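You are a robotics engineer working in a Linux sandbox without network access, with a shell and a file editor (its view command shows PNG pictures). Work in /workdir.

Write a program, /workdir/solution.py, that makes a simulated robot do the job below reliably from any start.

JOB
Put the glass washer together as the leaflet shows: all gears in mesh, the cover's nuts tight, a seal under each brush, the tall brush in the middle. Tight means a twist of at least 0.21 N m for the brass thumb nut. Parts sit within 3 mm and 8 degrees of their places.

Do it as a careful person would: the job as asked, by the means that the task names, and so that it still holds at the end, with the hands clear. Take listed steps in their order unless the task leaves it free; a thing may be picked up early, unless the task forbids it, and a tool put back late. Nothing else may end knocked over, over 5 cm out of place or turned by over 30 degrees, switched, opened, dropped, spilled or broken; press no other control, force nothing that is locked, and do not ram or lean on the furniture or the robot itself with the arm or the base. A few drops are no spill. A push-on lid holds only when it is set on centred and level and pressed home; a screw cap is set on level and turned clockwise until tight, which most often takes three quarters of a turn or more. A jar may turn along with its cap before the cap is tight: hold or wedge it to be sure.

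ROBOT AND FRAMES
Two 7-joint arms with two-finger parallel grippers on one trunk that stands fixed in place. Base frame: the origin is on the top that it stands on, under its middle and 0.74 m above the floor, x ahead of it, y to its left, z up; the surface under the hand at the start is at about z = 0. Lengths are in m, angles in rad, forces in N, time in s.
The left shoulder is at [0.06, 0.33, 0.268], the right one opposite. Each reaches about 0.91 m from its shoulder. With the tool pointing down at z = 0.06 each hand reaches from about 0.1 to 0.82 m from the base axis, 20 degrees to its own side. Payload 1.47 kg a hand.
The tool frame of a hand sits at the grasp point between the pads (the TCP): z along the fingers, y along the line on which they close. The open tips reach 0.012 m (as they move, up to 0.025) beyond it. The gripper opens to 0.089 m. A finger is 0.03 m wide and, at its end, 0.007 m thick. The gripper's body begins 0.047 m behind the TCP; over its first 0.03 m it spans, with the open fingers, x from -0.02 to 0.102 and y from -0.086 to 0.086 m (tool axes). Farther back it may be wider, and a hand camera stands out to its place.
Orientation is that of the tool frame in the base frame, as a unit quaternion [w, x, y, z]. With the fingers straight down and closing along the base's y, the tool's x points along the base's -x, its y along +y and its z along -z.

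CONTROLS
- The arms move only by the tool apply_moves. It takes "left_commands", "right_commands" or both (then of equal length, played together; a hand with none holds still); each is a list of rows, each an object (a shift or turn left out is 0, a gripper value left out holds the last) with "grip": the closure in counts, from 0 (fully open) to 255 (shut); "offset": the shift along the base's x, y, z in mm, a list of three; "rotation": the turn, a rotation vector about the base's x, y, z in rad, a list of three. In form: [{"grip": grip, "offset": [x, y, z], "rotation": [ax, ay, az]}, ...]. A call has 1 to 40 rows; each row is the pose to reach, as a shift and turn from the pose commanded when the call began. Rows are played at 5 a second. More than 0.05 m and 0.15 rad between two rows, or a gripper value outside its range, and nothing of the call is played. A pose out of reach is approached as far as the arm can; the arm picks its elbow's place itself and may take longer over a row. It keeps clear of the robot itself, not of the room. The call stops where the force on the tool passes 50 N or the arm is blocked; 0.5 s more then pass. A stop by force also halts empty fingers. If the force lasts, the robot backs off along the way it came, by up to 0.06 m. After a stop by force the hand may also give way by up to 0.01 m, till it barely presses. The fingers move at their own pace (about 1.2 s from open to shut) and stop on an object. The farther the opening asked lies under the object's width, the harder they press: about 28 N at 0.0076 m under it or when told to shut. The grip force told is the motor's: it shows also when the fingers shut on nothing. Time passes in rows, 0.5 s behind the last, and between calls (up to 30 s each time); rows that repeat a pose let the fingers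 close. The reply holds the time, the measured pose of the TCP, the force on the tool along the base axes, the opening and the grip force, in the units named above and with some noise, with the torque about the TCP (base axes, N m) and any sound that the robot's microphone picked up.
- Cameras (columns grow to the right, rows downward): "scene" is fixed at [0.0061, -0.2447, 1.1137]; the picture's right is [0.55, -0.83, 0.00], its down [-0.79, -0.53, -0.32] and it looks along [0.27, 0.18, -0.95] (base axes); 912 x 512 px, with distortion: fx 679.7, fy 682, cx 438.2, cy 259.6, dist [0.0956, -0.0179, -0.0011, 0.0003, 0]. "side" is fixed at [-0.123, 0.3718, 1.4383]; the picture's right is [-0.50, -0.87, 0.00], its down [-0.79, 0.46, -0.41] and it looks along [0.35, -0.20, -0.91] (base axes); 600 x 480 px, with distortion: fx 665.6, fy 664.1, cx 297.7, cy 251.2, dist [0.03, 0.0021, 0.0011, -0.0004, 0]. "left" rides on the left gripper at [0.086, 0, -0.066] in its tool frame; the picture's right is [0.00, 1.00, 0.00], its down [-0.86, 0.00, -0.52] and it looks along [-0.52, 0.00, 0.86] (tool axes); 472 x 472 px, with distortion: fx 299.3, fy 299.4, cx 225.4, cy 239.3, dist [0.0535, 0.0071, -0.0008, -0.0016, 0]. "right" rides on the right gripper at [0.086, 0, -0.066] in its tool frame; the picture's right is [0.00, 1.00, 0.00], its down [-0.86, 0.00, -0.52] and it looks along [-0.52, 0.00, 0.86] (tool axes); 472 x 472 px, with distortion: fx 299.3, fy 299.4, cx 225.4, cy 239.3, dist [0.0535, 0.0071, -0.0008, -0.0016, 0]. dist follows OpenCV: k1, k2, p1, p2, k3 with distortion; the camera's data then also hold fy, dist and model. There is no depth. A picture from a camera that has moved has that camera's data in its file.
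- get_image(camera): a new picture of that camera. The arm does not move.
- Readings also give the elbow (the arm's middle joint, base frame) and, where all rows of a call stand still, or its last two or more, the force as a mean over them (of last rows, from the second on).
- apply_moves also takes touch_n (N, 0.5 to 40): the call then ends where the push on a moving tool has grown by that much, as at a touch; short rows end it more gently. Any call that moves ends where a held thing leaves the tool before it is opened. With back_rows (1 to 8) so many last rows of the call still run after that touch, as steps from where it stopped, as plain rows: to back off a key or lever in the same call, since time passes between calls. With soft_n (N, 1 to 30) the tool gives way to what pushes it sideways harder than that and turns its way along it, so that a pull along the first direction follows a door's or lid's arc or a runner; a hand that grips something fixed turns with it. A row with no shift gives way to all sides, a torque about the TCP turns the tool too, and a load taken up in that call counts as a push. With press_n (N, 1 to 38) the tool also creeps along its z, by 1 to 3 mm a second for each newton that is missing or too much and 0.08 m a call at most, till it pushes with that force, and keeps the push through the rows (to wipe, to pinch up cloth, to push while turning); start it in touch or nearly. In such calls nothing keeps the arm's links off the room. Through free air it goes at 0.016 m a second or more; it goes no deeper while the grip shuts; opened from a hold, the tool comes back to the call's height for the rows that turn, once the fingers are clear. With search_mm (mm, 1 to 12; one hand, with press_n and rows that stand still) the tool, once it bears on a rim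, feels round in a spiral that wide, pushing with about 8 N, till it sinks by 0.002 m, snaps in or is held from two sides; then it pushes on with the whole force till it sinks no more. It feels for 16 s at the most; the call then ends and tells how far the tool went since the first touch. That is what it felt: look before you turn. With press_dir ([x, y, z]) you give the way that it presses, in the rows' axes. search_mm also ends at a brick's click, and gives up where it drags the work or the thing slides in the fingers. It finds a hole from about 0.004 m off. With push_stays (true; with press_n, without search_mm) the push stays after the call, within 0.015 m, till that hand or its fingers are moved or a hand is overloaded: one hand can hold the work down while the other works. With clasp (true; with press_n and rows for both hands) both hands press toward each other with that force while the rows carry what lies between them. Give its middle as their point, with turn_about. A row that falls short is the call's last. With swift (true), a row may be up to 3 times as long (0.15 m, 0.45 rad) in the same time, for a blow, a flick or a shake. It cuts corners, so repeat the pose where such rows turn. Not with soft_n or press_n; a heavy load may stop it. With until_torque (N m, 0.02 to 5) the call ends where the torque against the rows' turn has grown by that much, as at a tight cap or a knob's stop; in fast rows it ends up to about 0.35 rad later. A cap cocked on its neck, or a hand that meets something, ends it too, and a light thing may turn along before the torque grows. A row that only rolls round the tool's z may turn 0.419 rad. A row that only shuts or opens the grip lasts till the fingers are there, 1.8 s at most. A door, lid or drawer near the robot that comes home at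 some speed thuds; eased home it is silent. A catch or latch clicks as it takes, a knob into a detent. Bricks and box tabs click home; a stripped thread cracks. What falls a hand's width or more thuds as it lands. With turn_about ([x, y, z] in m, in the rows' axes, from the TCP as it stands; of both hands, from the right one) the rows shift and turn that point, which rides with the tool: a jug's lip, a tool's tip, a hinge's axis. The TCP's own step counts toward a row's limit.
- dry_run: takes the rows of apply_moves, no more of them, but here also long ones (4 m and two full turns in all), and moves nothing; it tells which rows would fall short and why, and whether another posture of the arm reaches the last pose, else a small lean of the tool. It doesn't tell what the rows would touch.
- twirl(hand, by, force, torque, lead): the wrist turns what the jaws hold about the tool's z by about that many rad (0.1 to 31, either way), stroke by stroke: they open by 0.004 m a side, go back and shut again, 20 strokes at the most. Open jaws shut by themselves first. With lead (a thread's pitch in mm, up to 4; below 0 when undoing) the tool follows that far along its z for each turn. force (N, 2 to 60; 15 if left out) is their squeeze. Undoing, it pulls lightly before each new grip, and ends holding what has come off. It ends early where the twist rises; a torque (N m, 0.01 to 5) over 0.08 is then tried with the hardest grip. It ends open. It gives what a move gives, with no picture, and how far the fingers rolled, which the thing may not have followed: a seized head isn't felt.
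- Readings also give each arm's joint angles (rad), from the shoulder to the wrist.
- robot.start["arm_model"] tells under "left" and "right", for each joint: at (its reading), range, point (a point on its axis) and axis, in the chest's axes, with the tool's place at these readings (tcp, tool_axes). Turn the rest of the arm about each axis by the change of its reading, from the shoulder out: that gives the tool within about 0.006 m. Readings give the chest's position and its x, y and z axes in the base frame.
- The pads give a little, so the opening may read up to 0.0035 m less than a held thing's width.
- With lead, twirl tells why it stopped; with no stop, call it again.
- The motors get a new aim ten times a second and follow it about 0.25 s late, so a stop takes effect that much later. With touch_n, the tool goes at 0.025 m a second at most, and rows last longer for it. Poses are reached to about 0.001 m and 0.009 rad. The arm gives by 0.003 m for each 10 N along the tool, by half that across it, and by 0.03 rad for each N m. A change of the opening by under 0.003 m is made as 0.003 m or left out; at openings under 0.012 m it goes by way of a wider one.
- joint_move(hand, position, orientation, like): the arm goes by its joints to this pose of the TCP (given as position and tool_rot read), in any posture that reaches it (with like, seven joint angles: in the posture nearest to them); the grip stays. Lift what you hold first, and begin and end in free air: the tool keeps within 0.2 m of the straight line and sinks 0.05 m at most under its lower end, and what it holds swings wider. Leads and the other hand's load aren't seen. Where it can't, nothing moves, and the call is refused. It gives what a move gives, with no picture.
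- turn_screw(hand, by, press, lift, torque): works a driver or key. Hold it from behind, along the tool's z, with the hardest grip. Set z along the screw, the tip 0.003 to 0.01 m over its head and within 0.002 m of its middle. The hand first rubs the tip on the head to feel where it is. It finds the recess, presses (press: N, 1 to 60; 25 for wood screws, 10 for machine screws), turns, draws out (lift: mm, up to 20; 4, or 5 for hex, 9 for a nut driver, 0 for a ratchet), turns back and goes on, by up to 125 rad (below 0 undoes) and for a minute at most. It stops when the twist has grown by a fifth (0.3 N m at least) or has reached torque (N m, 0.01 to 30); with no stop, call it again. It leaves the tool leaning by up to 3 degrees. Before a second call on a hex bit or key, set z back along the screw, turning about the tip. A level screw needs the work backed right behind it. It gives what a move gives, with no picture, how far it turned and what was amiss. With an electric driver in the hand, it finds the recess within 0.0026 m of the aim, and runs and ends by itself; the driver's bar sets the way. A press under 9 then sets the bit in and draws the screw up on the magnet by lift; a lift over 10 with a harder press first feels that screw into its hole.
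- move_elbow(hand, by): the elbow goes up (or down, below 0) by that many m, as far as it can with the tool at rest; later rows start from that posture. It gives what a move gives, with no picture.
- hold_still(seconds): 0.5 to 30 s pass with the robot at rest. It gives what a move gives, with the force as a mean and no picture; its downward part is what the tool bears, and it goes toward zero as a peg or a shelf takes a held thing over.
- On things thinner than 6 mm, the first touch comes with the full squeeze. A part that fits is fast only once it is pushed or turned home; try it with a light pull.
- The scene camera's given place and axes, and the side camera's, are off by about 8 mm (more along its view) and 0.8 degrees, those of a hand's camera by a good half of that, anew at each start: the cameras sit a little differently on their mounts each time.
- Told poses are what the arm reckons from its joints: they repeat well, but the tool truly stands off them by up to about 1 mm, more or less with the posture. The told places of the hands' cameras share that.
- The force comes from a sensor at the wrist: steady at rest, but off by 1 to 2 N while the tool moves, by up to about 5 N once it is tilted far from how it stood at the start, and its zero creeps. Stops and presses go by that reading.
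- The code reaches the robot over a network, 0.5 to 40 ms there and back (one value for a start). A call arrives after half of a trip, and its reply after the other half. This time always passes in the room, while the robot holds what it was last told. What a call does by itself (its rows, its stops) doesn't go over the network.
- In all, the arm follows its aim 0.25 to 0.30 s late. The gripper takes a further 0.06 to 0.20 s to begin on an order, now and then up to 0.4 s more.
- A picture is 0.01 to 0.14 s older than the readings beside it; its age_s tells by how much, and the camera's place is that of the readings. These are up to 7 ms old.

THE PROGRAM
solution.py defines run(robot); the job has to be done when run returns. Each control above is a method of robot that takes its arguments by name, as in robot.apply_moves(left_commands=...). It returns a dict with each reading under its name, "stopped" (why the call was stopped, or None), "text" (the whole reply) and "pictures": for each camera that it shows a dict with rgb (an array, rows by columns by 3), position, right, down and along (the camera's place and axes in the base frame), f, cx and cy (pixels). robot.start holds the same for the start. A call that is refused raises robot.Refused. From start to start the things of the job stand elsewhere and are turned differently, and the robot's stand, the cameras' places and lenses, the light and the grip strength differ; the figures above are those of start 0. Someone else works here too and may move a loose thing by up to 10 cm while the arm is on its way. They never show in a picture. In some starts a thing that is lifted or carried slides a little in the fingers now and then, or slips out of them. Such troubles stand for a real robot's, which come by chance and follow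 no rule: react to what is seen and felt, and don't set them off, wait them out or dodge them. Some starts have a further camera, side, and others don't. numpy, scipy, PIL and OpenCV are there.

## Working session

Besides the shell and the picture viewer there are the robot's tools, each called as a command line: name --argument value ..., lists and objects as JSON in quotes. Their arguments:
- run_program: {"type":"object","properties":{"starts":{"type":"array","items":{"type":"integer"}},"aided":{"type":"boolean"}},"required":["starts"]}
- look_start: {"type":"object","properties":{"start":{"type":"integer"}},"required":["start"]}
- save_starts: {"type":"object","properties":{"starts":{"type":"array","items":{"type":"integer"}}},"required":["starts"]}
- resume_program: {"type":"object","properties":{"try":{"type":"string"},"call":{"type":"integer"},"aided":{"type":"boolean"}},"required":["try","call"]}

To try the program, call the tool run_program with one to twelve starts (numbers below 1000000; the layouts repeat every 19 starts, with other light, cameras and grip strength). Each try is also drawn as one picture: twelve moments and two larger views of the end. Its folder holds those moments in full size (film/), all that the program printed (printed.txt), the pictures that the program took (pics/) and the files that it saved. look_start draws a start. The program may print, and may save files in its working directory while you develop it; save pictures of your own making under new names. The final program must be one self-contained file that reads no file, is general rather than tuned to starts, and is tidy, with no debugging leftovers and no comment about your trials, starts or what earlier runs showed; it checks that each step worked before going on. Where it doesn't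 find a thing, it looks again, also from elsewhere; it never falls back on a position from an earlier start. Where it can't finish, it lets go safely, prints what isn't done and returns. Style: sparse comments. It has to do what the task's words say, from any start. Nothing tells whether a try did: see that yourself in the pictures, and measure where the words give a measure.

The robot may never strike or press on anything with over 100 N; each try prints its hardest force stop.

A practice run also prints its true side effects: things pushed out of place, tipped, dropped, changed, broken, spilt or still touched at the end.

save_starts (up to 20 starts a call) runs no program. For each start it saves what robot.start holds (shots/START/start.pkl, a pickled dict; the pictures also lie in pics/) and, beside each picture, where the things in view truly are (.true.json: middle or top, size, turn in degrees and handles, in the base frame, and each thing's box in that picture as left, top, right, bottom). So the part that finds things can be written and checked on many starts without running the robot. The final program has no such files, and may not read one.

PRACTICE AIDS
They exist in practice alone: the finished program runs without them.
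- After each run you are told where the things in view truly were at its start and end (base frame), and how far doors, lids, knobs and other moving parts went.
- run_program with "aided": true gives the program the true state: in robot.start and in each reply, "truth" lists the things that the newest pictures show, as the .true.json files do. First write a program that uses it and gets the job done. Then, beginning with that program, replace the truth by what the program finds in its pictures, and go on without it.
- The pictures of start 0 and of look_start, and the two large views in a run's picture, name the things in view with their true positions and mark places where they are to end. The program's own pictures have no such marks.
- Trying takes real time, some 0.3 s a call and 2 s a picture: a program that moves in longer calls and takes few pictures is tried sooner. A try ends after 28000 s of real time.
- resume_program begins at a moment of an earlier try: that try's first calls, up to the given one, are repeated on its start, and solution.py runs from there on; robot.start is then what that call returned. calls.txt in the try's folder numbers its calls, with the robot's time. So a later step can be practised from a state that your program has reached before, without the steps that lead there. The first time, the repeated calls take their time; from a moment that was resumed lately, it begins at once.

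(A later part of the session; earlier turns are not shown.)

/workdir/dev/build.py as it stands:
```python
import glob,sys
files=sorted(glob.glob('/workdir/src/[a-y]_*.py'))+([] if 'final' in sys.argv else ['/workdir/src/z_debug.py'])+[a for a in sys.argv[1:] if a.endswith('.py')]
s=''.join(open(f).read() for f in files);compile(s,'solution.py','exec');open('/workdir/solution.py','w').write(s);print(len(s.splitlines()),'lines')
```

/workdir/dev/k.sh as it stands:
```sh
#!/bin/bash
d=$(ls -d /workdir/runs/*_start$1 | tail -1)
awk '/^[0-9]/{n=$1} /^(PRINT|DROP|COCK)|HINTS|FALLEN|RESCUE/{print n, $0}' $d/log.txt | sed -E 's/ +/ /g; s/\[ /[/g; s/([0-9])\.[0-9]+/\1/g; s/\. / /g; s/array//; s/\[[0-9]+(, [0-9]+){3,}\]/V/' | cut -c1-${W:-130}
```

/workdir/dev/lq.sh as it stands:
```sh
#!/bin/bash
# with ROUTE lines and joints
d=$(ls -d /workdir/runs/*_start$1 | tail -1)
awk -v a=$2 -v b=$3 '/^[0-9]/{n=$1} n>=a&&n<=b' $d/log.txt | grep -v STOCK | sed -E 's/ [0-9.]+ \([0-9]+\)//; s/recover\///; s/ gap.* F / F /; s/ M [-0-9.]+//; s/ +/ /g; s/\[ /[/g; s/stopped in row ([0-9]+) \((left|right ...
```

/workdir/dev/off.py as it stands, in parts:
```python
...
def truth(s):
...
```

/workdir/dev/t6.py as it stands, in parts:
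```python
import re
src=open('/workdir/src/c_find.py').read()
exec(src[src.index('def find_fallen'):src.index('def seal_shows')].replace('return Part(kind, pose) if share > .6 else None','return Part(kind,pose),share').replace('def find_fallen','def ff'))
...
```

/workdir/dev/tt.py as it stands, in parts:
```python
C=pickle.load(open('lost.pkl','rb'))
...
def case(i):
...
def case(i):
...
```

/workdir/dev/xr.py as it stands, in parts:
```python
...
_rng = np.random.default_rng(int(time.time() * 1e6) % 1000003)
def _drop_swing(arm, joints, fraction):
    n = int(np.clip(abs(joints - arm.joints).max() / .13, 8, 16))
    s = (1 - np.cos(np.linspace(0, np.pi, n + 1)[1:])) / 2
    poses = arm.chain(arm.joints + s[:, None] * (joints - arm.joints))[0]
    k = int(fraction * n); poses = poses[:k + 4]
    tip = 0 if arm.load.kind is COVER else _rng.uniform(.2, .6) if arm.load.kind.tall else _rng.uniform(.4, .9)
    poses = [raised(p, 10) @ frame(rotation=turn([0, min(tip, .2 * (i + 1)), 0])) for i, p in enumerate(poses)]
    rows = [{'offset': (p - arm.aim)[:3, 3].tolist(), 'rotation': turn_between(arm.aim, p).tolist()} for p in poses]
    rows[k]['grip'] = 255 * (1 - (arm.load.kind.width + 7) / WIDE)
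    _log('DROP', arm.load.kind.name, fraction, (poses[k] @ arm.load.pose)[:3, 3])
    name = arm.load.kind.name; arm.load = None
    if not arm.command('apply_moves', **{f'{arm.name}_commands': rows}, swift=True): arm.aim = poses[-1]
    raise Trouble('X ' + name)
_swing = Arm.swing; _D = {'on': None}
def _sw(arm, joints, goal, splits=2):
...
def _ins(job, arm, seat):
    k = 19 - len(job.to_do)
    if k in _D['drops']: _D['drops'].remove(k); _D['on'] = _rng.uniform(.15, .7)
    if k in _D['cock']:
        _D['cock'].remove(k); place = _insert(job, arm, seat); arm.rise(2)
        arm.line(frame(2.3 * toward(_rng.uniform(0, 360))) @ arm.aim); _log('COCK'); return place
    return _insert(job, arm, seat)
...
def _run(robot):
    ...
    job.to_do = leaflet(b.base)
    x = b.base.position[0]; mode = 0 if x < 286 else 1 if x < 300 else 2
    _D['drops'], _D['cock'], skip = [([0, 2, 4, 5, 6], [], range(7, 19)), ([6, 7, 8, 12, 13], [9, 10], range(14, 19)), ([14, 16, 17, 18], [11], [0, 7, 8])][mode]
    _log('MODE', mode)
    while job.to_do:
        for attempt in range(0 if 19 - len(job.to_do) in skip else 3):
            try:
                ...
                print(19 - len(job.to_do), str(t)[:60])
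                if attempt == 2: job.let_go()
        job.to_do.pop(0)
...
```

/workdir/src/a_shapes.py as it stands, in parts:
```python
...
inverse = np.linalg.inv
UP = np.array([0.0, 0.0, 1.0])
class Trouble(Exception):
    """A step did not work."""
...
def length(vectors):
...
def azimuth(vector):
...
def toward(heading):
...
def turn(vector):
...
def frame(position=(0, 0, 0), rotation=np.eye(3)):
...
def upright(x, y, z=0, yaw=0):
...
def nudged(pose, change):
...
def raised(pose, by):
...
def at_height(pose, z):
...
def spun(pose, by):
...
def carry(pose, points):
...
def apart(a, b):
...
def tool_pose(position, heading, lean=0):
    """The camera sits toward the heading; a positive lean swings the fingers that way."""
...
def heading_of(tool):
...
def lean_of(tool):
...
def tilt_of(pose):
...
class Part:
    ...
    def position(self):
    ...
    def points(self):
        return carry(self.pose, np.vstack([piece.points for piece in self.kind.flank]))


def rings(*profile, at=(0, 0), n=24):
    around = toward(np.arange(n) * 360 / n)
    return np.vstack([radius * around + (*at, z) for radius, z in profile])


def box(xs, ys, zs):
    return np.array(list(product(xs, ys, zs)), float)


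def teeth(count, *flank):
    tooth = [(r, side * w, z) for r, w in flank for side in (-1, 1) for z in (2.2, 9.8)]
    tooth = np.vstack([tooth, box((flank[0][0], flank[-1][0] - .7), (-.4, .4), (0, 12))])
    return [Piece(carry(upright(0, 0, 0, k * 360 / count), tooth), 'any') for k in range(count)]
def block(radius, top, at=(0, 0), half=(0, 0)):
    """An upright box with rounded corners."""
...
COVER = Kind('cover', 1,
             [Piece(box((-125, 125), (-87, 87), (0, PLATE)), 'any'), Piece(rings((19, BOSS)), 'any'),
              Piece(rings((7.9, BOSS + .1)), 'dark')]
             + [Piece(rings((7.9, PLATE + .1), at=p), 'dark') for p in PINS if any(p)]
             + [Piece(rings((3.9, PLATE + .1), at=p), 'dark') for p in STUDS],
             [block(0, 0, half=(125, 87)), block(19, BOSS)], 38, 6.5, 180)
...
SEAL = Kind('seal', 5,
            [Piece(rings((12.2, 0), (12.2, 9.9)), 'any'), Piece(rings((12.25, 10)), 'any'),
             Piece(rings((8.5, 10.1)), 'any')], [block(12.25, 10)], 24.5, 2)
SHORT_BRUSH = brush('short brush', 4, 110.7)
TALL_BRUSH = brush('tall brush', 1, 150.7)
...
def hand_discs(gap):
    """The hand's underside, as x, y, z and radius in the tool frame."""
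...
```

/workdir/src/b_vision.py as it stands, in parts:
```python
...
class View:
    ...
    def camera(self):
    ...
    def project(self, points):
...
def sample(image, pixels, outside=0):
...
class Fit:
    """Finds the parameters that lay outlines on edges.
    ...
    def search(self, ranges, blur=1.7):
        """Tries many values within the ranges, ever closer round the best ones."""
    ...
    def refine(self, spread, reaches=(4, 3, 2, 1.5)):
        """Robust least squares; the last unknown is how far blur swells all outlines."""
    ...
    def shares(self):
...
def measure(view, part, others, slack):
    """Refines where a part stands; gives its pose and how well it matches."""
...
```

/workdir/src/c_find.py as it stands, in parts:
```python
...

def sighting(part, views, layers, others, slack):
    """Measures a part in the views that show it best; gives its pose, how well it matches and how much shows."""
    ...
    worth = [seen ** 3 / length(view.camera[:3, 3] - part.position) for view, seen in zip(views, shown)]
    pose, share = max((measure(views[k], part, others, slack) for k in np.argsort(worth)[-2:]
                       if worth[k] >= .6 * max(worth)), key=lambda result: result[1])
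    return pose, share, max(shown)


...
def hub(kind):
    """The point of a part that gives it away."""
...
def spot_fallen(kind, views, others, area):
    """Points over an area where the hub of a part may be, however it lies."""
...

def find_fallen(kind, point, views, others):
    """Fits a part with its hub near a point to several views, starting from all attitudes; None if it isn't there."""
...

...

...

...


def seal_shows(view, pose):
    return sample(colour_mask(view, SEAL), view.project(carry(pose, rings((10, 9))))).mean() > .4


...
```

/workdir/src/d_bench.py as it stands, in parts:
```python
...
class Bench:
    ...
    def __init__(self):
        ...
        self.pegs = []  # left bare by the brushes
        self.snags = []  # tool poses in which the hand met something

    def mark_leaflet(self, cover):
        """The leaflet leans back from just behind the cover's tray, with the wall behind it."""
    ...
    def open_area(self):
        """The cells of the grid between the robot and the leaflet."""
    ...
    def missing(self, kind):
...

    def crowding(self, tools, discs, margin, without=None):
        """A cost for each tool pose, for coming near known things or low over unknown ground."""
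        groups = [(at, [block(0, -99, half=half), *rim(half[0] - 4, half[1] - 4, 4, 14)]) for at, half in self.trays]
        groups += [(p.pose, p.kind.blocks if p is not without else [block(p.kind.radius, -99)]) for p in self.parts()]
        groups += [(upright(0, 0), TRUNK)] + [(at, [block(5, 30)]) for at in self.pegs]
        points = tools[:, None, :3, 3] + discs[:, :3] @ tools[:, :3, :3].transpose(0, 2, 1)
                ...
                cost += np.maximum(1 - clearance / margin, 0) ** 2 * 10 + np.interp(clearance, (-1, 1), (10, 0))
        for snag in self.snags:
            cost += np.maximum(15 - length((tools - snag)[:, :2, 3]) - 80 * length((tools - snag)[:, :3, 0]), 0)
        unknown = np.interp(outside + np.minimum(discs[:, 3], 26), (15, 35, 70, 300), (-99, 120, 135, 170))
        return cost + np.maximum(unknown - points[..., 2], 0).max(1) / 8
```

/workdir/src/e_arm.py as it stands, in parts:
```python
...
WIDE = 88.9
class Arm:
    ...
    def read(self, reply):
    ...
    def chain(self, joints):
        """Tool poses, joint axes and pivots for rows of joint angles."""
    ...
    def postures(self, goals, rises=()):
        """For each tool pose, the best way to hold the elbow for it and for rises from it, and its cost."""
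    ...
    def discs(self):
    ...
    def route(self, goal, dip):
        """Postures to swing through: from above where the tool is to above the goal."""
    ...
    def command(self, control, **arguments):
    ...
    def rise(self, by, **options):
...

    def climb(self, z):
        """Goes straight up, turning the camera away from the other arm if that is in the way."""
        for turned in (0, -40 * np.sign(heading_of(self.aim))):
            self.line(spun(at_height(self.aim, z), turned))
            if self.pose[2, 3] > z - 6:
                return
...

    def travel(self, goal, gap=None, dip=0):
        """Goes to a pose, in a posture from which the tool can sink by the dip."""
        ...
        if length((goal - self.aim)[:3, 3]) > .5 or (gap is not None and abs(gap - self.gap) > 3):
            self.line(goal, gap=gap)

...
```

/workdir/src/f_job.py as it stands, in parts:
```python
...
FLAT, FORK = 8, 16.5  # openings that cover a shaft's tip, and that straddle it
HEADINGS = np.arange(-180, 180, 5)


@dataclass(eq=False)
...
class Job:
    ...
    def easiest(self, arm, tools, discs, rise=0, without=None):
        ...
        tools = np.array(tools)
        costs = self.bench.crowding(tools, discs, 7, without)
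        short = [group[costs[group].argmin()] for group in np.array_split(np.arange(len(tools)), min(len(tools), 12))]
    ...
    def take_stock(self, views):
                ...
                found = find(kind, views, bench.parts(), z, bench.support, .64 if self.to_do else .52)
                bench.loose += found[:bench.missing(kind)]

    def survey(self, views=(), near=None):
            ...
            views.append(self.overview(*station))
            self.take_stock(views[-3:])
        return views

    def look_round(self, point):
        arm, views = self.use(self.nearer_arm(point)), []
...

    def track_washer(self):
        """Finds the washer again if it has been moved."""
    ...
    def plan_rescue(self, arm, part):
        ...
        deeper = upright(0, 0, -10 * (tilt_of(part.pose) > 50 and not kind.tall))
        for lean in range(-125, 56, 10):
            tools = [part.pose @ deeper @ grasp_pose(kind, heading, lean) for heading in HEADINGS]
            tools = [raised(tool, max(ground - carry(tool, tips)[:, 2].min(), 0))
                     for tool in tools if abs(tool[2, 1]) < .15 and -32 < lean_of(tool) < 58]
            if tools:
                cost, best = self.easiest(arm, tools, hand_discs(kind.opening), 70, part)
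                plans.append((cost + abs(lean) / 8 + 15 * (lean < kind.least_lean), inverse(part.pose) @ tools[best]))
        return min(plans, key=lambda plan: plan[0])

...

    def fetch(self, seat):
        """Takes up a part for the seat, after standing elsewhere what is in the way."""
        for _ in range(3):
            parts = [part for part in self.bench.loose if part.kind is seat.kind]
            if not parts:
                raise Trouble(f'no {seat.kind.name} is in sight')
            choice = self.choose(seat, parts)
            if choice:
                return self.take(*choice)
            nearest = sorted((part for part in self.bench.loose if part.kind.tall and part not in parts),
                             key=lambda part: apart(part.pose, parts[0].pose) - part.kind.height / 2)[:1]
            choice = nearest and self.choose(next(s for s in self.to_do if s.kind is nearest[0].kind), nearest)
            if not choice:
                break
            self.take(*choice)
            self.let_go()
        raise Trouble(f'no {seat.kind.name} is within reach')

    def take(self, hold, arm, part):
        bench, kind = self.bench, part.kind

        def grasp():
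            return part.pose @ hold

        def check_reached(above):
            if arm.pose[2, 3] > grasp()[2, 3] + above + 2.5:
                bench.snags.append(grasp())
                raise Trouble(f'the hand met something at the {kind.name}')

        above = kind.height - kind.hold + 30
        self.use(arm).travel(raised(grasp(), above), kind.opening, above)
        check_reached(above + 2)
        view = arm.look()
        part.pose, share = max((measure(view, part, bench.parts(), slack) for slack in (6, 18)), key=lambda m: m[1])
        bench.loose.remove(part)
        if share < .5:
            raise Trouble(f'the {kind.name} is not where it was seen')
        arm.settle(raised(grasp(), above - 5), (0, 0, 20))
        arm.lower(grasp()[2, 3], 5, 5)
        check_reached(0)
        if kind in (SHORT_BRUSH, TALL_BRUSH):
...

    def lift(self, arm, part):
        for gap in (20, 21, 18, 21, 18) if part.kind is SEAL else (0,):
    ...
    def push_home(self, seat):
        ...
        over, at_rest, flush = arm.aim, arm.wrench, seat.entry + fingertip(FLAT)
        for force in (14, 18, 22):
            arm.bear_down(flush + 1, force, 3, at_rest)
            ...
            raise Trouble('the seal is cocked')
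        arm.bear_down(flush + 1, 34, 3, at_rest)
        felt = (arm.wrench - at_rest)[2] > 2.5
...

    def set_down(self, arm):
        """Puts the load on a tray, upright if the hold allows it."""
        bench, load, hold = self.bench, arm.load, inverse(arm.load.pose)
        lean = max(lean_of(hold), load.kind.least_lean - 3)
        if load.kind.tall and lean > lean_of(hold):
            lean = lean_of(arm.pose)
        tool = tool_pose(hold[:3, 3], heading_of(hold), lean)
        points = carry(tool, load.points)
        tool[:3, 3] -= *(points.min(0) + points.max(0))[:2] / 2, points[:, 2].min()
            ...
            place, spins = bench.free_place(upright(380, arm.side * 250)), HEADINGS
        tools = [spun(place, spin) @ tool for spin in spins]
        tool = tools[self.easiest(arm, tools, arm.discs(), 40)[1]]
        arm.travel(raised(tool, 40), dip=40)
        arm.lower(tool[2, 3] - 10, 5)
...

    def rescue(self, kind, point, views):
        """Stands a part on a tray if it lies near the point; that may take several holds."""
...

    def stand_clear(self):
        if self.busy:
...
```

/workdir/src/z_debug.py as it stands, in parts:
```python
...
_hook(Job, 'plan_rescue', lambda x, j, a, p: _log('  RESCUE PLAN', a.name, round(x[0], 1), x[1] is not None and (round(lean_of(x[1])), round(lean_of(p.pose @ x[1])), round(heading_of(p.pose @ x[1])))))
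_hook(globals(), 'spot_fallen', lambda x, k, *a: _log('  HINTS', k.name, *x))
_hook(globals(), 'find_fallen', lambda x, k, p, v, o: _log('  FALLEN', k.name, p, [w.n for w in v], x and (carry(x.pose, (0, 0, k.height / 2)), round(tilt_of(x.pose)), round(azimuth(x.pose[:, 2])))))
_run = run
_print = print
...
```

```bash
cd /workdir && cp -r src src_v6 && cat dev/e | head -20 && cd dev && python - <<'E'
import re
def edit(f, *pairs):
    p='/workdir/src/'+f; s=open(p).read()
    for pr in pairs:
        if len(pr)==2:
            assert s.count(pr[0])==1,(f,pr[0],s.count(pr[0])); s=s.replace(*pr)
        else:
            a=s.index(pr[0]); b=s.index(pr[1],a); s=s[:a]+pr[2]+s[b:]
    open(p,'w').write(s)
edit('a_shapes.py',('''        return carry(self.pose, np.vstack([piece.points for piece in self.kind.flank]))
''','''        return carry(self.pose, np.vstack([piece.points for piece in self.kind.flank]))

    @property
    def standing(self):
        return tilt_of(self.pose) < 10

    @property
    def room(self):
        """A frame, and the blocks that the part takes up in it."""
        if tilt_of(self.pose) < 45:
            return self.pose, self.kind.blocks
        level = upright(0, 0, 0, azimuth(self.pose[:, 2]))
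        low, high = np.percentile(carry(inverse(level), self.points), (0, 100), 0)
        return level, [block(0, high[2], (high + low)[:2] / 2, (high - low)[:2] / 2)]
'''))
edit('c_find.py',('60, 5)]','60, 8)]'),
('def find_fallen','def seal_shows','''def fit_fallen(kind, point, views, layers):
    """Fits a part with its hub near a point to several views, from all attitudes; gives the best match and pose."""
    around, size = point + rings((kind.radius + kind.height / 2, 0)), 10 + kind.height / 6
    worth = [(sample(levels, view.project(around), np.inf) < point[2] + 40).mean() ** 3
             / length(view.camera[:3, 3] - point) for view, levels in zip(views, layers)]
    sights = [(views[k], kind.flank, point[2] + kind.radius, layers[k])
              for k in np.argsort(worth)[-4:] if worth[k] >= .4 * sorted(worth)[-2]]

    def fitted(start):
        def pose(x):
            return nudged(start @ frame(hub(kind)), x) @ frame(-hub(kind))

        fit = Fit(sights, lambda x: [inverse(view.camera) @ pose(x) for view, *_ in sights], 6)
        fit.search((.7 * size, .7 * size, 1.4 * size, 280, 280, 280), 5).search((3, 3, 6, 120, 120, 120), 2)
        return pose(fit.refine([30] * 3 + [500] * 3).x), np.mean(fit.shares())

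    rough = [fitted(frame(point, turn(np.radians(tilt) * toward(heading))) @ upright(*-hub(kind), spin))
             for tilt in range(0, {COVER: 31, SEAL: 91}.get(kind, 181), 30)
             for heading in np.arange(0, 360, 360 / int(11.9 * np.sin(np.radians(tilt)) + 1))
             for spin in range(0, 180 if kind is COVER else 1, 20)]
    rough = sorted(rough, key=lambda match: match[1])[-5:]
    return best_match(rough + [fitted(pose) for pose, _ in rough])


def find_fallen(kind, views, others, area):
    layers = [view.layers(others) for view in views]
    pose, share = best_match(fit_fallen(kind, point, views, layers) for point in spot_fallen(kind, views, others, area))
    return Part(kind, pose) if share > .6 else None


'''),
('''    pose, share = max((measure(views[k], part, others, slack) for k in np.argsort(worth)[-2:]
                       if worth[k] >= .6 * max(worth)), key=lambda result: result[1])
''','''    pose, share = best_match(measure(views[k], part, others, slack)
                             for k in np.argsort(worth)[-2:] if worth[k] >= .6 * max(worth))
'''),
('def sighting(','''def best_match(matches):
    return max(matches, key=lambda match: match[1], default=(None, 0))


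def sighting('''),
('gives the best match and pose.','gives its pose and match.'))
edit('d_bench.py',
('''        groups += [(p.pose, p.kind.blocks if p is not without else [block(p.kind.radius, -99)]) for p in self.parts()]
''','''        for part in self.parts():
            at, blocks = part.room
            groups.append((at, [(*blocks[0][:5], -99)] if part is without else blocks))
'''),
('        for snag in self.snags:','        unknown =',''),
('''        self.snags = []  # tool poses in which the hand met something
''','''        self.snags = []  # tool poses of grasps that failed
        self.doubted = []  # places where a close look did not find the part
'''),
('''    def crowding(''','''    def snagging(self, tools):
        """A cost for each tool pose, for trying again where a grasp failed."""
        cost = np.zeros(len(tools))
        for snag in self.snags:
            shift, swing = length((tools - snag)[:, :2, 3]), length((tools - snag)[:, :3, 0])
            cost += 10 * (shift < 20) + np.maximum(15 - shift - 80 * swing, 0)
        return cost

    def crowding('''))
edit('e_arm.py',
('    def climb(','            if self.pose[2, 3] > z - 6','''    def climb(self, z):
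        """Goes straight up, or else turned or shifted away from the rest of the robot."""
        for turned, ahead in ((0, 0), (-40 * np.sign(heading_of(self.aim)), 0), (0, 60)):
            self.line(frame((ahead, 0, 0)) @ spun(at_height(self.aim, z), turned))
'''),
('def travel(self, goal, gap=None, dip=0):','def travel(self, goal, gap=None, dip=0, **descent):'),
('self.line(goal, gap=gap)','self.line(goal, gap=gap, **descent)'))
edit('f_job.py',
('self.bench.crowding(tools, discs, 7, without)','self.bench.crowding(tools, discs, 7, without) + self.bench.snagging(tools)'),
('''                bench.loose += found[:bench.missing(kind)]
''','''                found = [part for part in found if all(apart(part.pose, place) > 10 for place in bench.doubted)]
                bench.loose += found[:bench.missing(kind)]
'''),
('''            self.take_stock(views[-3:])
''','''            self.take_stock(views[-3:])
        bench.doubted = []
'''),
('    def look_round(','    def track_washer',''),
('    def fetch(','    def lift(','''    def fetch(self, seat):
        """Takes up a part for the seat, after standing elsewhere what is in the way."""
        for _ in range(3):
            standing = [part for part in self.bench.loose if part.standing]
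            parts = [part for part in standing if part.kind is seat.kind]
            if not parts:
                raise Trouble(f'no {seat.kind.name} stands ready')
            choice = self.choose(seat, parts)
            if choice:
                return self.take(*choice)
            nearest = sorted((part for part in standing if part.kind.tall and part not in parts),
                             key=lambda part: apart(part.pose, parts[0].pose) - part.kind.height / 2)[:1]
            choice = nearest and self.choose(next(s for s in self.to_do if s.kind is nearest[0].kind), nearest)
            if not choice:
                break
            self.take(*choice)
            self.let_go()
            self.bench.snags = []
        raise Trouble(f'no {seat.kind.name} is within reach')

    def take(self, hold, arm, part):
        bench, kind = self.bench, part.kind

        def grasp():
            return part.pose @ hold

        def check_reached(above):
            if arm.pose[2, 3] > grasp()[2, 3] + above + 2.5:
                bench.snags.append(grasp())
                raise Trouble(f'the hand met something at the {kind.name}')

        above = kind.height - kind.hold + 30
        self.use(arm).travel(raised(grasp(), above), kind.opening, above, step=6, touch_n=6)
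        check_reached(above + 2)
        bench.loose.remove(part)
        if part.standing:
            view = arm.look()
            pose, share = best_match(measure(view, part, bench.parts(), slack) for slack in (6, 18))
            if share < .5:
                bench.snags.append(grasp())
                bench.doubted.append(part.pose)
                raise Trouble(f'the {kind.name} is not where it was seen')
            part.pose = pose
            if kind in (SHORT_BRUSH, TALL_BRUSH):
                bench.pegs.append(upright(*part.position))
        arm.settle(raised(grasp(), above - 5), (0, 0, 20))
        arm.lower(grasp()[2, 3], 5, 5)
        check_reached(0)
        self.lift(arm, part)
        return arm

'''),
('        for force in (14, 18, 22):','        arm.bear_down(flush + 1, 34','''        for force, drag in ((14, 2.5), (14, 5), (18, 7), (22, 7)):
            arm.bear_down(flush + 1, force, 3, at_rest)
            if arm.pose[2, 3] < flush + 5:
                break
            # A cocked seal comes level when its top is drawn toward the high side.
            arm.line(frame(drag * toward(azimuth((arm.wrench - at_rest)[3:]) + 90)) @ arm.aim, 2)
            arm.rise(over[2, 3] - arm.aim[2, 3], step=10)
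            arm.line(over)
'''),
('    def set_down(','        points = carry(tool, load.points)','''    def set_down(self, arm):
        """Puts the load on a tray: upright if the hold allows it, else ready for a better hold."""
        bench, load, hold = self.bench, arm.load, inverse(arm.load.pose)
        lean, next_hold = max(lean_of(hold), load.kind.least_lean - 3), np.eye(4)
        if load.kind.tall and lean > lean_of(hold):
            lean, next_hold = lean_of(arm.pose), frame(rotation=turn([0, np.radians(lean - lean_of(hold)), 0]))
        tool = tool_pose(hold[:3, 3], heading_of(hold), lean)
'''),
('tools = [spun(place, spin) @ tool for spin in spins]','tools = np.array([spun(place, spin) @ tool for spin in spins])'),
('self.easiest(arm, tools, arm.discs(), 40)','self.easiest(arm, tools @ next_hold, hand_discs(arm.gap + 10), 40)'),
('arm.travel(raised(tool, 40), dip=40)','arm.travel(raised(tool, 40), dip=40, step=6, touch_n=6)'),
('    def rescue(','    def stand_clear','''    def rescue(self, kind, views):
        """Looks for a part that has fallen over and puts it on a tray; tells whether it did."""
        bench = self.bench
        part = find_fallen(kind, views, bench.parts(), bench.open_area())
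        if not part:
            return False
        bench.loose.append(part)
        arm = self.nearer_arm(bench.cover_place[:3, 3] if kind is COVER else part.position)
        cost, hold = self.plan_rescue(arm, part)
        if part.standing or cost > 50:
            return False
        self.take(hold, arm, part)
        self.let_go()
        return True

    def recover(self):
        bench, kind, near = self.bench, self.to_do[0].kind, self.busy.pose[:3, 3]
        self.let_go()
        self.track_washer()
        for _ in range(4):
            bench.loose = [part for part in bench.loose if part.standing]
            views = self.survey(near=near)
            if not (bench.missing(kind) and self.rescue(kind, views)):
                return

'''))
edit('z_debug.py',("_hook(globals(), 'spot_fallen'","_run = run","""_hook(globals(), 'fit_fallen', lambda x, k, p, v, o: _log('  FALLEN', k.name, p, 'share', int(100 * x[1]), carry(x[0], (0, 0, k.height / 2)), round(tilt_of(x[0])), round(azimuth(x[0][:, 2])), '' if x[1] > .58 else 'None'))
"""))
E
cat mock.py | head -50; cat tt.py | head -20; cat t3.py
```

```text
#!/bin/bash
cd /workdir/dev; f=_e$$.py; (echo "from ed import *"; cat) > $f; python $f; rm $f
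# kinematic dry test of the planner on all layouts, with perfect perception
from off import *
import off
WALL={6:-505,14:-510,3:-560,9:-560,7:-650}
class Robot:
    class Refused(Exception):pass
    def __init__(s,n):
        s.start=pickle.load(open(f'/workdir/shots/{n}/start.pkl','rb'));s.r=dict(s.start);s.n=0;s.ext=np.zeros(3);s.worst=(0,'')
    def bind(s,job): s.job=job;s.A={a.name:a for a in job.arms};s.cmd={a.name:a.chain(a.joints[None])[0][0] for a in job.arms}
    def visit(s,h,Q):
        a=s.A[h];T,ax,pv=a.chain(Q);e=np.vstack([pv[:,3]-55*ax[:,3],pv[:,3]+15*ax[:,3]]);s.n+=1
        if s.n>2 and len(Q)>1:
            st=a.strain(Q).max()
            if st>s.worst[0]: s.worst=(round(st),h[0],s.job.to_do[0].kind.name if s.job.to_do else '-',T[a.strain(Q).argmax(),:3,3].round(),Q[a.strain(Q).argmax()].round(1))
            s.ext=np.maximum(s.ext,[e[:,1].max()+58,58-e[:,1].min(),0])
        s.r[h+'_position']=T[-1,:3,3]/1000;s.r[h+'_tool_rot']=np.roll(Rotation.from_matrix(T[-1,:3,:3]).as_quat(),1);s.r[h+'_joint angles']=Q[-1];s.r['stopped']=None
    def joint_move(s,hand,position,orientation,like):
        a=s.A[hand];G=frame(1000*np.array(position),Rotation.from_quat(np.roll(orientation,-1)).as_matrix());q,m,_=a.solve(np.array([like]),G[None],4)
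        if m[0]>2: print('  unreachable',G[:3,3],m)
        s.visit(hand,np.linspace(a.joints,q[0],20));s.cmd[hand]=G;return s.r
    def apply_moves(s,**kw):
        h='left' if 'left_commands' in kw else 'right';a=s.A[h];q=a.joints[None];Q=[];assert len(kw[h+'_commands'])<=40
        for row in kw[h+'_commands']:
            G=nudged(s.cmd[h],np.r_[row['offset'],1000*np.array(row['rotation'])]);q=a.solve(q,G[None],3)[0];Q.append(q[0])
            if 'grip' in row:
                g=WIDE*(1-row['grip']/255);w=s.job.to_do[0].kind.width if s.job.to_do else 0;w=w*(abs(g-FORK)>.01)*(abs(g-FLAT)>.01);s.r[h+'_finger_gap']=max(g,w)/1000;s.r[h+'_grip_force']=20*(g<w)
        short={11:7,25:7,36:14.8,4:5}.get(kw.get('touch_n'),0)
        if short and not (short==7 and s.job.to_do[0].kind is SEAL): G=raised(G,short);Q.append(a.solve(q,G[None],3)[0][0])
        s.cmd[h]=G;s.visit(h,np.array(Q));s.r['stopped']='touch' if short else None;s.r[h+'_ft_torque']=[0,0,.3*(0<length(row['rotation'])<.06)]
        if 'until_torque' in kw: s.r['stopped']='torque'
        return s.r
    def hold_still(s,seconds): return s.r
def layout(n):
    T=fulltruth(n);P=[p for p in T if p.kind is PINION][0];b=[p for p in T if p.kind is SHORT_BRUSH and p.position[0]>380][0];C=[p for p in T if p.kind is COVER][0]
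    R=upright(*P.position[:2],0,azimuth(b.position-P.position)-azimuth([140,194.5]));L=spun(at_height(C.pose,0),90)
    T=[p for p in T if p.kind is not SEAL]+[Part(SEAL,R@upright(70,-17+55*k,5)) for k in range(5)]
    if n==4:T.append(Part(GEAR,upright(168,-445,5)))
    if n==14:T.append(Part(SHORT_BRUSH,upright(180,590,5)))
    return T,[(R@upright(15,93),np.array([165,145])),(L@upright(-40,0),np.array([165,145]))]
for n in (map(int,sys.argv[1:]) if len(sys.argv)>1 else range(19)):
    T,trays=layout(n);r=Robot(n);job=Job(r);r.bind(job);log=[];t=time.time()
    class V: pass
    def look(a): v=V();v.tool=a.pose;v.mount=MOUNT.copy();v.channels={'glint':np.zeros((30,30),np.float32)};v.project=lambda X:X[:,:2];return v
    Arm.bear_down=lambda a,z,f,s,r:(a.line(at_height(a.aim,z+1.5 if f==36 else z-1)),setattr(a,"wrench",a.wrench+9));Arm.look=look;off.calibrate=lambda v,b=None:(MOUNT.copy(),b and b.pose);off.find_trays=lambda v:trays
    off.find=lambda k,v,o,*a:[p for p in T if p.kind is k];off.measure=lambda v,p,*a:(p.pose,1);off.measure_held=lambda v,l,*g:(l.pose,1)
    def wrapm(o,name,f):
        g=getattr(o,name)
        def w(*a):
            x=g(*a);m=f(x,*a)
            if m:log.append(m)
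C=pickle.load(open('lost.pkl','rb'))
NM={'cover':'gear cover','gear':'white brush gear','nut':'brass thumb nut','seal':'shaft seal','short brush':'short brush','tall brush':'tall brush'}
def case(i):
    if i==25:
        V=views('/workdir/runs/022_start84');ns=sorted(n for n in V if 'survey' in V[n].tag and n>181)[:18]
        return COVER,[V[n] for n in ns],V[ns[-1]].parts,[(np.array([400,210,51]),20)]
    k,s,ns,P=C[i];d=f'/workdir/runs/023_start{s}';V=views(d,tag='overview');TR=pickle.load(open(d+'/truth.pkl','rb'))
    j=[t[1] for t in TR].index(ns);others=V[ns[-1]].parts
    T=[(1000*np.array(t['centre']),t.get('tilt',0)) for t in TR[j][2] if t['name']==NM[k]]
    T=[t for t in T if all(length(t[0][:2]-p.position[:2])>8 for p in others if p.kind.name==k)]
    return KINDS[k],[V[n] for n in ns],others,T
_case=case
def case(i):
    if i==26:
        V=views('/workdir/runs/024_start114',tag='survey');ns=sorted(n for n in V if n>630)[:18]
        return SHORT_BRUSH,[V[n] for n in ns],V[ns[-1]].parts,[(np.array([261,452,35]),95)]
    return _case(i)
ims=[]
class R: pass
for i in eval(sys.argv[1]):
    k,V,O,T=case(i);t=time.time();s=C[i][1] if i<25 else (84,114)[i-25]
    r=R();r.start=pickle.load(open(f'/workdir/shots/{s%19}/start.pkl','rb'));job=Job(r);b=job.bench
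    b.base=O[0];b.fitted=V[-1].fitted;b.loose=O[1+len(b.fitted):];b.trays=V[-1].trays;b.mark_leaflet([p for p in truth(s) if p.kind is COVER][0])
    H=spot_fallen(k,V,O,b.open_area());P=None
    for j,h in enumerate(H):
        P=find_fallen(k,h,V,O)
        if P: break
    if not P: print(i,k.name,'none',len(H));continue
    pl=[job.plan_rescue(a,P) for a in job.arms]
    print(i,j,k.name,'%.0fs'%(time.time()-t),[t[1] for t in T],'(%d,%d,%d)t%d az%d'%(*carry(P.pose,(0,0,k.height/2)),tilt_of(P.pose),azimuth(P.pose[:,2])),['%.0f rel%.0f lean%.0f'%(c,lean_of(h),lean_of(P.pose@h)) for c,h in pl if h is not None],flush=True)
    v=min(V,key=lambda v:length(v.project(P.position[None])[0]-(236,180)))
    ims.append(overlay(v,[Part(Kind('',1,k.flank,k.blocks),P.pose)],S=.5 if k is COVER else 1.5 if k.height>50 else 3,crop=(carry(P.pose,(0,0,k.height/2)),200),hand=False,text=str(i)))
mont(ims,6,sys.argv[2])
```

```bash
cd /workdir/dev && export OMP_NUM_THREADS=1 OPENBLAS_NUM_THREADS=1; cat > t3.py <<'E'
class R: pass
def case25(s,n,k):
    V=views(f'/workdir/runs/025_start{s}',tag='survey');ns=sorted(m for m in V if m<=n+1)[-18:]
    return KINDS[k],[V[m] for m in ns],V[ns[-1]].parts,[]
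for i in eval(sys.argv[1]):
    if isinstance(i,tuple): k,V,O,T=case25(*i);s=i[0]
    else: k,V,O,T=case(i);s=C[i][1] if i<25 else (84,114)[i-25]
    t=time.time()
    r=R();r.start=pickle.load(open(f'/workdir/shots/{s%19}/start.pkl','rb'));job=Job(r);b=job.bench
    b.base=O[0];b.fitted=V[-1].fitted;b.loose=O[1+len(b.fitted):];b.trays=V[-1].trays;b.mark_leaflet([p for p in truth(s) if p.kind is COVER][0])
    P=find_fallen(k,V,O,b.open_area())
    if not P: print(i,k.name,'none');continue
    b.loose.append(P);a=job.nearer_arm(b.cover_place[:3,3] if k is COVER else P.position)
    c,h=job.plan_rescue(a,P)
    a.gap=34;a.joints=a.postures(tool_pose((390,a.side*330,230),0)[None])[0][0];a.pose=a.chain(a.joints[None])[0][0]
    print(i,k.name,'%.0fs'%(time.time()-t),'(%d,%d,%d)t%d az%d'%(*carry(P.pose,(0,0,k.height/2)),tilt_of(P.pose),azimuth(P.pose[:,2])),h is not None and 'cost %.0f rel%.0f lean%.0f route %.0f'%(c,lean_of(h),lean_of(P.pose@h),a.route(raised(P.pose@h,k.height-k.hold+30),k.height-k.hold+30)[1]),flush=True)
E
(cat tt.py t3.py | ./py "[25,26,(3,470,'short brush'),(3,840,'short brush'),(3,1015,'tall brush'),(7,512,'short brush'),(7,863,'tall brush'),(18,567,'short brush')]" > /tmp/o1 2>&1 &); cat tt.py t3.py | ./py "[(0,241,'gear'),(0,708,'gear'),(5,182,'gear'),(9,208,'gear'),(2,259,'gear'),(2,553,'cover'),(4,461,'short brush'),(17,586,'gear')]" > /tmp/o2 2>&1; sleep 15; cat /tmp/o1 /tmp/o2
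```

```text
Still running in the background as job /tmp/bash_jobs.1000/c52177f3c36c (pid 13837).
```

```bash
cat /tmp/o1 /tmp/o2
```

```text
25 cover 142s (400,210,51)t14 az73 cost 1 rel-5 lean-18 route 5
26 short brush 51s (260,451,33)t82 az96 cost 18 rel-55 lean27 route 6
(3, 470, 'short brush') short brush 56s (520,82,25)t89 az9 cost 34 rel-75 lean15 route 48
(3, 840, 'short brush') short brush 51s (337,252,27)t94 az-159 cost 132 rel-105 lean-11 route 5
(3, 1015, 'tall brush') tall brush 49s (434,-162,-18)t60 az-19 cost 11 rel55 lean-5 route 5
(7, 512, 'short brush') short brush 53s (256,194,31)t104 az-98 cost 181 rel-115 lean-11 route 5
(7, 863, 'tall brush') tall brush 59s (314,-168,29)t87 az119 cost 27 rel-85 lean3 route 5
(18, 567, 'short brush') short brush 51s (456,421,30)t91 az-64 cost 29 rel-105 lean-14 route 5
(0, 241, 'gear') gear 62s (288,-136,22)t105 az-99 cost 97 rel-105 lean0 route 5
(0, 708, 'gear') gear 52s (261,-45,40)t163 az-95 cost 50 rel-125 lean39 route 6
(5, 182, 'gear') gear 82s (259,-216,24)t102 az-83 cost 68 rel-105 lean-3 route 5
(9, 208, 'gear') gear 72s (324,-150,23)t109 az26 cost 119 rel-95 lean15 route 6
(2, 259, 'gear') gear 80s (305,6,77)t101 az77 cost 91 rel-125 lean-24 route 5
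(2, 553, 'cover') cover 157s (393,179,58)t18 az63 cost 1 rel-5 lean-22 route 5
(4, 461, 'short brush') short brush 46s (313,-58,97)t90 az117 cost 158 rel-115 lean-24 route 5
(17, 586, 'gear') gear 62s (248,-263,24)t109 az-8 cost 68 rel-55 lean55 route 5
```

```bash
cd /workdir/dev && export OMP_NUM_THREADS=1 OPENBLAS_NUM_THREADS=1; cat > ed2.py <<'E'
def edit(f, *pairs):
    p='/workdir/src/'+f; s=open(p).read()
    for pr in pairs:
        if len(pr)==2:
            assert s.count(pr[0])==1,(f,pr[0],s.count(pr[0])); s=s.replace(*pr)
        else:
            a=s.index(pr[0]); b=s.index(pr[1],a); s=s[:a]+pr[2]+s[b:]
    open(p,'w').write(s)
E
python - <<'E'
from ed2 import *
edit('c_find.py',('''        return pose(fit.refine([30] * 3 + [500] * 3).x), np.mean(fit.shares())
''','''        part = Part(kind, pose(fit.refine([30] * 3 + [500] * 3).x))
        return part.pose, np.mean(fit.shares()) * (part.points[:, 2].min() > -8)
'''))
edit('f_job.py',('range(-125, 56, 10)','range(-125, 126, 10)'),
('''                plans.append((cost + abs(lean) / 8 + 15 * (lean < kind.least_lean), inverse(part.pose) @ tools[best]))
''','''                cost += abs(lean) / 8 + 15 * (not kind.least_lean <= lean <= MOST_LEAN)
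                plans.append((cost, inverse(part.pose) @ tools[best]))
'''),
('-32 < lean_of(tool) < 58','-32 < lean_of(tool) < MOST_LEAN'),
('HEADINGS = np.arange(-180, 180, 5)\n','HEADINGS = np.arange(-180, 180, 5)\nMOST_LEAN = 58\n'),
('        lean, next_hold = max(','        tool = tool_pose(hold','''        lean, next_hold = np.clip(lean_of(hold), load.kind.least_lean - 3, MOST_LEAN), hold
        if load.kind.tall and lean != lean_of(hold):
            next_hold = grasp_pose(load.kind, heading_of(hold) + 180 * (lean > 0), load.kind.least_lean)
            lean = lean_of(arm.pose)
'''),
('tools @ next_hold','tools @ load.pose @ next_hold'))
E
cat > t4.py <<'E'
class R: pass
def case25(s,n,k):
    V=views(f'/workdir/runs/025_start{s}',[n+1,n]);v=list(V.values())[-1]
    return KINDS[k],v
for s,n,k,c,t,az in [(3,470,'short brush',(520,82,25),89,9),(3,840,'short brush',(337,252,27),94,-159),(3,1015,'tall brush',(402,-127,25),86,132),(7,512,'short brush',(256,194,31),104,-98),(7,863,'tall brush',(314,-168,29),87,119),(18,567,'short brush',(456,421,30),91,-64),(0,241,'gear',(288,-136,22),105,-99),(0,708,'gear',(261,-45,40),163,-95),(5,182,'gear',(259,-216,24),102,-83),(9,208,'gear',(324,-150,23),109,26),(2,259,'gear',(305,6,77),101,77),(4,461,'short brush',(313,-58,97),90,117),(17,586,'gear',(248,-263,24),109,-8)]:
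    k,v=case25(s,n,k);O=v.parts
    r=R();r.start=pickle.load(open(f'/workdir/shots/{s%19}/start.pkl','rb'));job=Job(r);b=job.bench
    b.base=O[0];b.fitted=v.fitted;b.loose=O[1+len(b.fitted):];b.trays=v.trays;b.mark_leaflet([p for p in truth(s) if p.kind is COVER][0])
    P=Part(k,frame(c,turn(np.radians(t)*toward(az+90)))@frame((0,0,-k.height/2)))
    b.loose.append(P);a=job.nearer_arm(P.position)
    a.gap=34;a.joints=a.postures(tool_pose((390,a.side*330,230),0)[None])[0][0];a.pose=a.chain(a.joints[None])[0][0]
    out=f'{s} {k.name} {c} az{az} base{b.base.position[:2].round()}'
    for j in range(3):
        cost,h=job.plan_rescue(a,P);g=P.pose@h;up=k.height-k.hold+30;st,hz=a.route(raised(g,up),up)
        out+=' | cost %.0f rel%.0f lean%.0f route %.0f'%(cost,lean_of(h),lean_of(g),hz)
        if cost>50: break
        b.loose.remove(P);a.load=Part(k,inverse(h));a.joints=st[-1];a.pose=a.aim=a.chain(a.joints[None])[0][0];a.gap=k.width
        H=[];a.travel=lambda goal,gap=None,dip=0,**o:H.append(a.route(goal,dip)[1]);a.lower=lambda *x:0
        job.set_down(a);P=b.loose[-1];out+=' ->(%d,%d) %.0f'%(*P.position[:2],H[0])
        if P.standing: break
    print(out,flush=True)
E
./py < t4.py
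```

```text
3 short brush (520, 82, 25) az9 base[322. 127.] | cost 33 rel95 lean6 route 23 ->(469,325) 51 | cost 7 rel-35 lean54 route 64 ->(435,368) 6
3 short brush (337, 252, 27) az-159 base[321. 127.] | cost 159 rel-95 lean-1 route 5
3 tall brush (402, -127, 25) az132 base[322. 127.] | cost 12 rel-55 lean31 route 5 ->(336,-142) 5
7 short brush (256, 194, 31) az-98 base[389.  51.] | cost 178 rel115 lean11 route 5
7 tall brush (314, -168, 29) az119 base[389.  51.] | cost 27 rel-85 lean2 route 5 ->(303,-127) 4 | cost 9 rel-55 lean32 route 4 ->(305,-200) 5
18 short brush (456, 421, 30) az-64 base[359. 131.] | cost 29 rel-105 lean-14 route 5 ->(467,342) 5 | cost 7 rel-35 lean56 route 4 ->(435,384) 5
0 gear (288, -136, 22) az-99 base[280.  54.] | cost 90 rel125 lean20 route 5
0 gear (261, -45, 40) az-95 base[280.  54.] | cost 56 rel-125 lean38 route 6
5 gear (259, -216, 24) az-83 base[280. -69.] | cost 53 rel125 lean23 route 5
9 gear (324, -150, 23) az26 base[274. 153.] | cost 119 rel-95 lean14 route 6
2 gear (305, 6, 77) az77 base[273.  15.] | cost 93 rel105 lean4 route 6
4 short brush (313, -58, 97) az117 base[308.   3.] | cost 166 rel-115 lean-25 route 5
17 gear (248, -263, 24) az-8 base[283.   9.] | cost 80 rel-55 lean54 route 5
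```

```bash
cd /workdir/dev && export OMP_NUM_THREADS=1 OPENBLAS_NUM_THREADS=1; python - <<'E'
from ed2 import *
edit('f_job.py',
('''                bench.snags.append(grasp())
                raise Trouble(f'the hand met''','''                raise Trouble(f'the hand met'''),
('''                bench.snags.append(grasp())
                bench.doubted''','''                bench.doubted'''),
('''        above = kind.height - kind.hold + 30
''','''        above = kind.height - kind.hold + 30
        bench.snags.append(grasp())  # till the fingers are round the part
'''),
('''        check_reached(0)
''','''        check_reached(0)
        bench.snags.pop()
'''),
('''        bench.loose.append(part)
        arm = self.nearer_arm(''','''        can_wait = any(other.kind is kind for other in bench.loose)
        bench.loose.append(part)
        arm = self.nearer_arm('''),
('part.standing or cost > 50','part.standing or cost > (35 if can_wait else 70)'))
s=open('xr.py').read()
a=s.index('def _drop_swing');b=s.index('_swing = Arm.swing')
s=s[:a]+'''def _drop_swing(arm, joints, fraction):
    q = arm.joints + fraction * (joints - arm.joints); T = arm.chain(np.array([q, joints]))[0]
    _swing(arm, q, T[0])
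    way = toward(azimuth((T[1] - T[0])[:, 3])); k = arm.load.kind
    tip = 0 if k is COVER else _rng.uniform(.15, .4)
    rows = [{'offset': (way * 22 * i + 3 * i * UP).tolist(), 'rotation': (arm.aim[:3, 1] * min(tip, .14 * i)).tolist()} for i in (1, 2, 3, 4)]
    rows[1]['grip'] = 255 * (1 - (k.width + 7) / WIDE)
    _log('DROP', k.name, fraction, (T[0] @ arm.load.pose)[:3, 3]); arm.load = None
    arm.command('apply_moves', **{f'{arm.name}_commands': rows}); arm.aim = nudged(arm.aim, np.r_[rows[-1]['offset'], 1000 * np.array(rows[-1]['rotation'])])
    raise Trouble('X ' + k.name)
'''+s[b:]
a=s.index("    x = b.base");b=s.index("    _log('MODE'")
s=s[:a]+'''    x = b.base.position[0]; mode = 0 if x < 300 else 1
    _D['drops'], _D['cock'], skip = [([2, 5, 6, 7], [], range(8, 19)), ([14, 17, 18], [9, 10, 11, 12], [0])][mode]
'''+s[b:]
s=s.replace("_rng.uniform(.15, .7)","_rng.uniform(.05, .5)").replace("else 3):","else 5):").replace("attempt == 2","attempt == 4").replace("frame(2.3 *","frame(_rng.uniform(1.8, 2.6) *")
open('xr.py','w').write(s)
E
(python mock.py 0 1 2 3 4 5 6 7 8 9 > /tmp/m1 2>&1 &); python mock.py 10 11 12 13 14 15 16 17 18 > /tmp/m2 2>&1; sleep 25; cat /tmp/m1 /tmp/m2 | cut -c1-170; cd ..; python dev/build.py dev/xr.py
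```

```text
0 19s [501. 525.] 663 610 (8, 'r', '-', array([ 430., -305.,  215.]), array([ 0.6, -0.4, -0.5,  2.4, -0.2,  1.1, -2.4])) st130..-130 st130..-130 rSE(388,-402)h53/15:19 !1
1 19s [629. 561.] 649 603 (25, 'r', '-', array([ 376., -269.,  215.]), array([ 0.6, -0.5, -0.4,  2.5, -0.2,  1.1, -2.3])) st130..-130 rNU(469,-288)h-120/0:10 st130..-130 
2 19s [482. 567.] 622 603 (19, 'r', '-', array([ 394., -243.,  215.]), array([ 0.7, -0.4, -0.4,  2.5, -0.2,  1.1, -2.3])) st80..-130 rNU(477,-300)h-50/0:9 st130..-130 rSE
3 21s [512. 505.] 746 503 (4, 'r', 'nut', array([ 519., -123.,  171.]), array([ 0.7,  0.2, -0.3,  2. ,  0.1,  1. ,  1.2])) st130..-130 st130..-130 rSE(460,-281)h59/15:18 
4 20s [486. 557.] 593 663 (2, 'r', 'gear', array([ 305., -109.,  212.]), array([ 1.2,  0.1, -0.7,  2. ,  0.3,  1.7, -0.1])) st130..-130 st130..-130 rSE(336,-456)h54/15:19
5 19s [501. 602.] 530 702 (2, 'r', 'tall brush', array([278., -71., 252.]), array([ 0.9, -1. ,  0. ,  3. , -0.1,  0.4,  0.2])) st130..-130 rNU(501,-381)h-120/0:10 st130..
6 18s [545. 490.] 783 490 (11, 'l', '-', array([330., 245., 215.]), array([ 0.6, -0.7, -0.3,  2.6, -0.2,  1.2, -2.3])) st130..-130 rNU(466,-169)h-125/0:13 st130..-130 rSE
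7 21s [482. 550.] 691 557 (49, 'r', '-', array([ 430., -330.,  215.]), array([ 0.9, -0.5, -0.8,  2.4, -0.4,  1.1, -2.4])) !29v st130..-130 rNU(514,-257)h-50/0:10 st130..0
8 18s [483. 556.] 643 613 (20, 'r', '-', array([ 345., -187.,  215.]), array([ 0.7, -0.5, -0.2,  2.6, -0.1,  1.1, -2.1])) st130..-130 st130..-130 rSE(425,-395)h58/15:18 !
9 19s [564. 499.] 734 495 (4, 'r', 'tall brush', array([331., -84., 361.]), array([ 0.4, -0.7,  0.2,  2.4,  0.4,  1.1, -0.6])) st130..-130 rNU(466,-204)h-125/0:12 st10..-
10 21s [538. 527.] 686 551 (5, 'r', 'nut', array([147.,  30., 189.]), array([ 1.3, -0.3,  0. ,  2.5,  0. ,  1. ,  0.2])) rPI(279,-326)h-23/0:18 st90..-130 st130..-130 rSE
11 20s [483. 558.] 690 599 (8, 'r', '-', array([ 430., -365.,  215.]), array([ 0.5, -0.4, -0.5,  2.4, -0.2,  1.1, -2.6])) st130..-130 rNU(464,-305)h-125/0:9 st130..-130 r
12 20s [512. 504.] 731 505 (5, 'r', 'tall brush', array([ 339., -129.,  358.]), array([ 0.3, -0.8,  0.2,  2.4,  0.4,  1.1, -0.6])) st130..-130 st130..-130 rSE(382,-298)h5
13 21s [576. 508.] 751 507 (12, 'l', 'short brush', array([237., 464., 313.]), array([-1.2, -1. ,  0.3,  2.5,  0.3,  1.6,  0.1])) rPI(272,-279)h-20/0:16 st130..-130 rNU(4
14 19s [542. 497.] 793 490 (10, 'r', 'tall brush', array([364., -84., 368.]), array([ 0.5, -0.7,  0.1,  2.4,  0.3,  0.9, -0.5])) st130..-130 rNU(419,-168)h-55/0:11 st130.
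15 21s [528. 592.] 640 601 (24, 'r', 'seal', array([130.,  12., 170.]), array([ 1.1, -0.3,  0.2,  2.6,  0.1,  0.9,  2.2])) rPI(290,-371)h71/0:17 st130..-130 rNU(425,-296)
16 18s [497. 548.] 534 706 (25, 'r', '-', array([ 330., -266.,  215.]), array([ 0.5, -0.7, -0.2,  2.7, -0.1,  1.2, -2.4])) st130..-130 rNU(469,-418)h-55/0:10 st130..-130 
17 18s [482. 562.] 638 606 (28, 'r', '-', array([ 370., -278.,  215.]), array([ 0.6, -0.6, -0.4,  2.6, -0.2,  1.1, -2.4])) st130..-130 rNU(469,-318)h-55/0:10 st130..-130 
18 19s [482. 497.] 790 503 (2, 'r', 'gear', array([373., 102., 259.]), array([ 0.9,  0.2,  0. ,  1.7,  0. ,  1.2, -0.1])) st130..-130 rNU(492,-205)h-125/0:10 st130..-130 
1736 lines
```

```bash
cd /workdir; tail -5 solution.py; ls runs | tail -2
```

```text
            except Trouble as t:
                print(19 - len(job.to_do), str(t)[:60])
                if attempt == 4: job.let_go()
        job.to_do.pop(0)
    job.park(job.busy)
025_start8
025_start9
```

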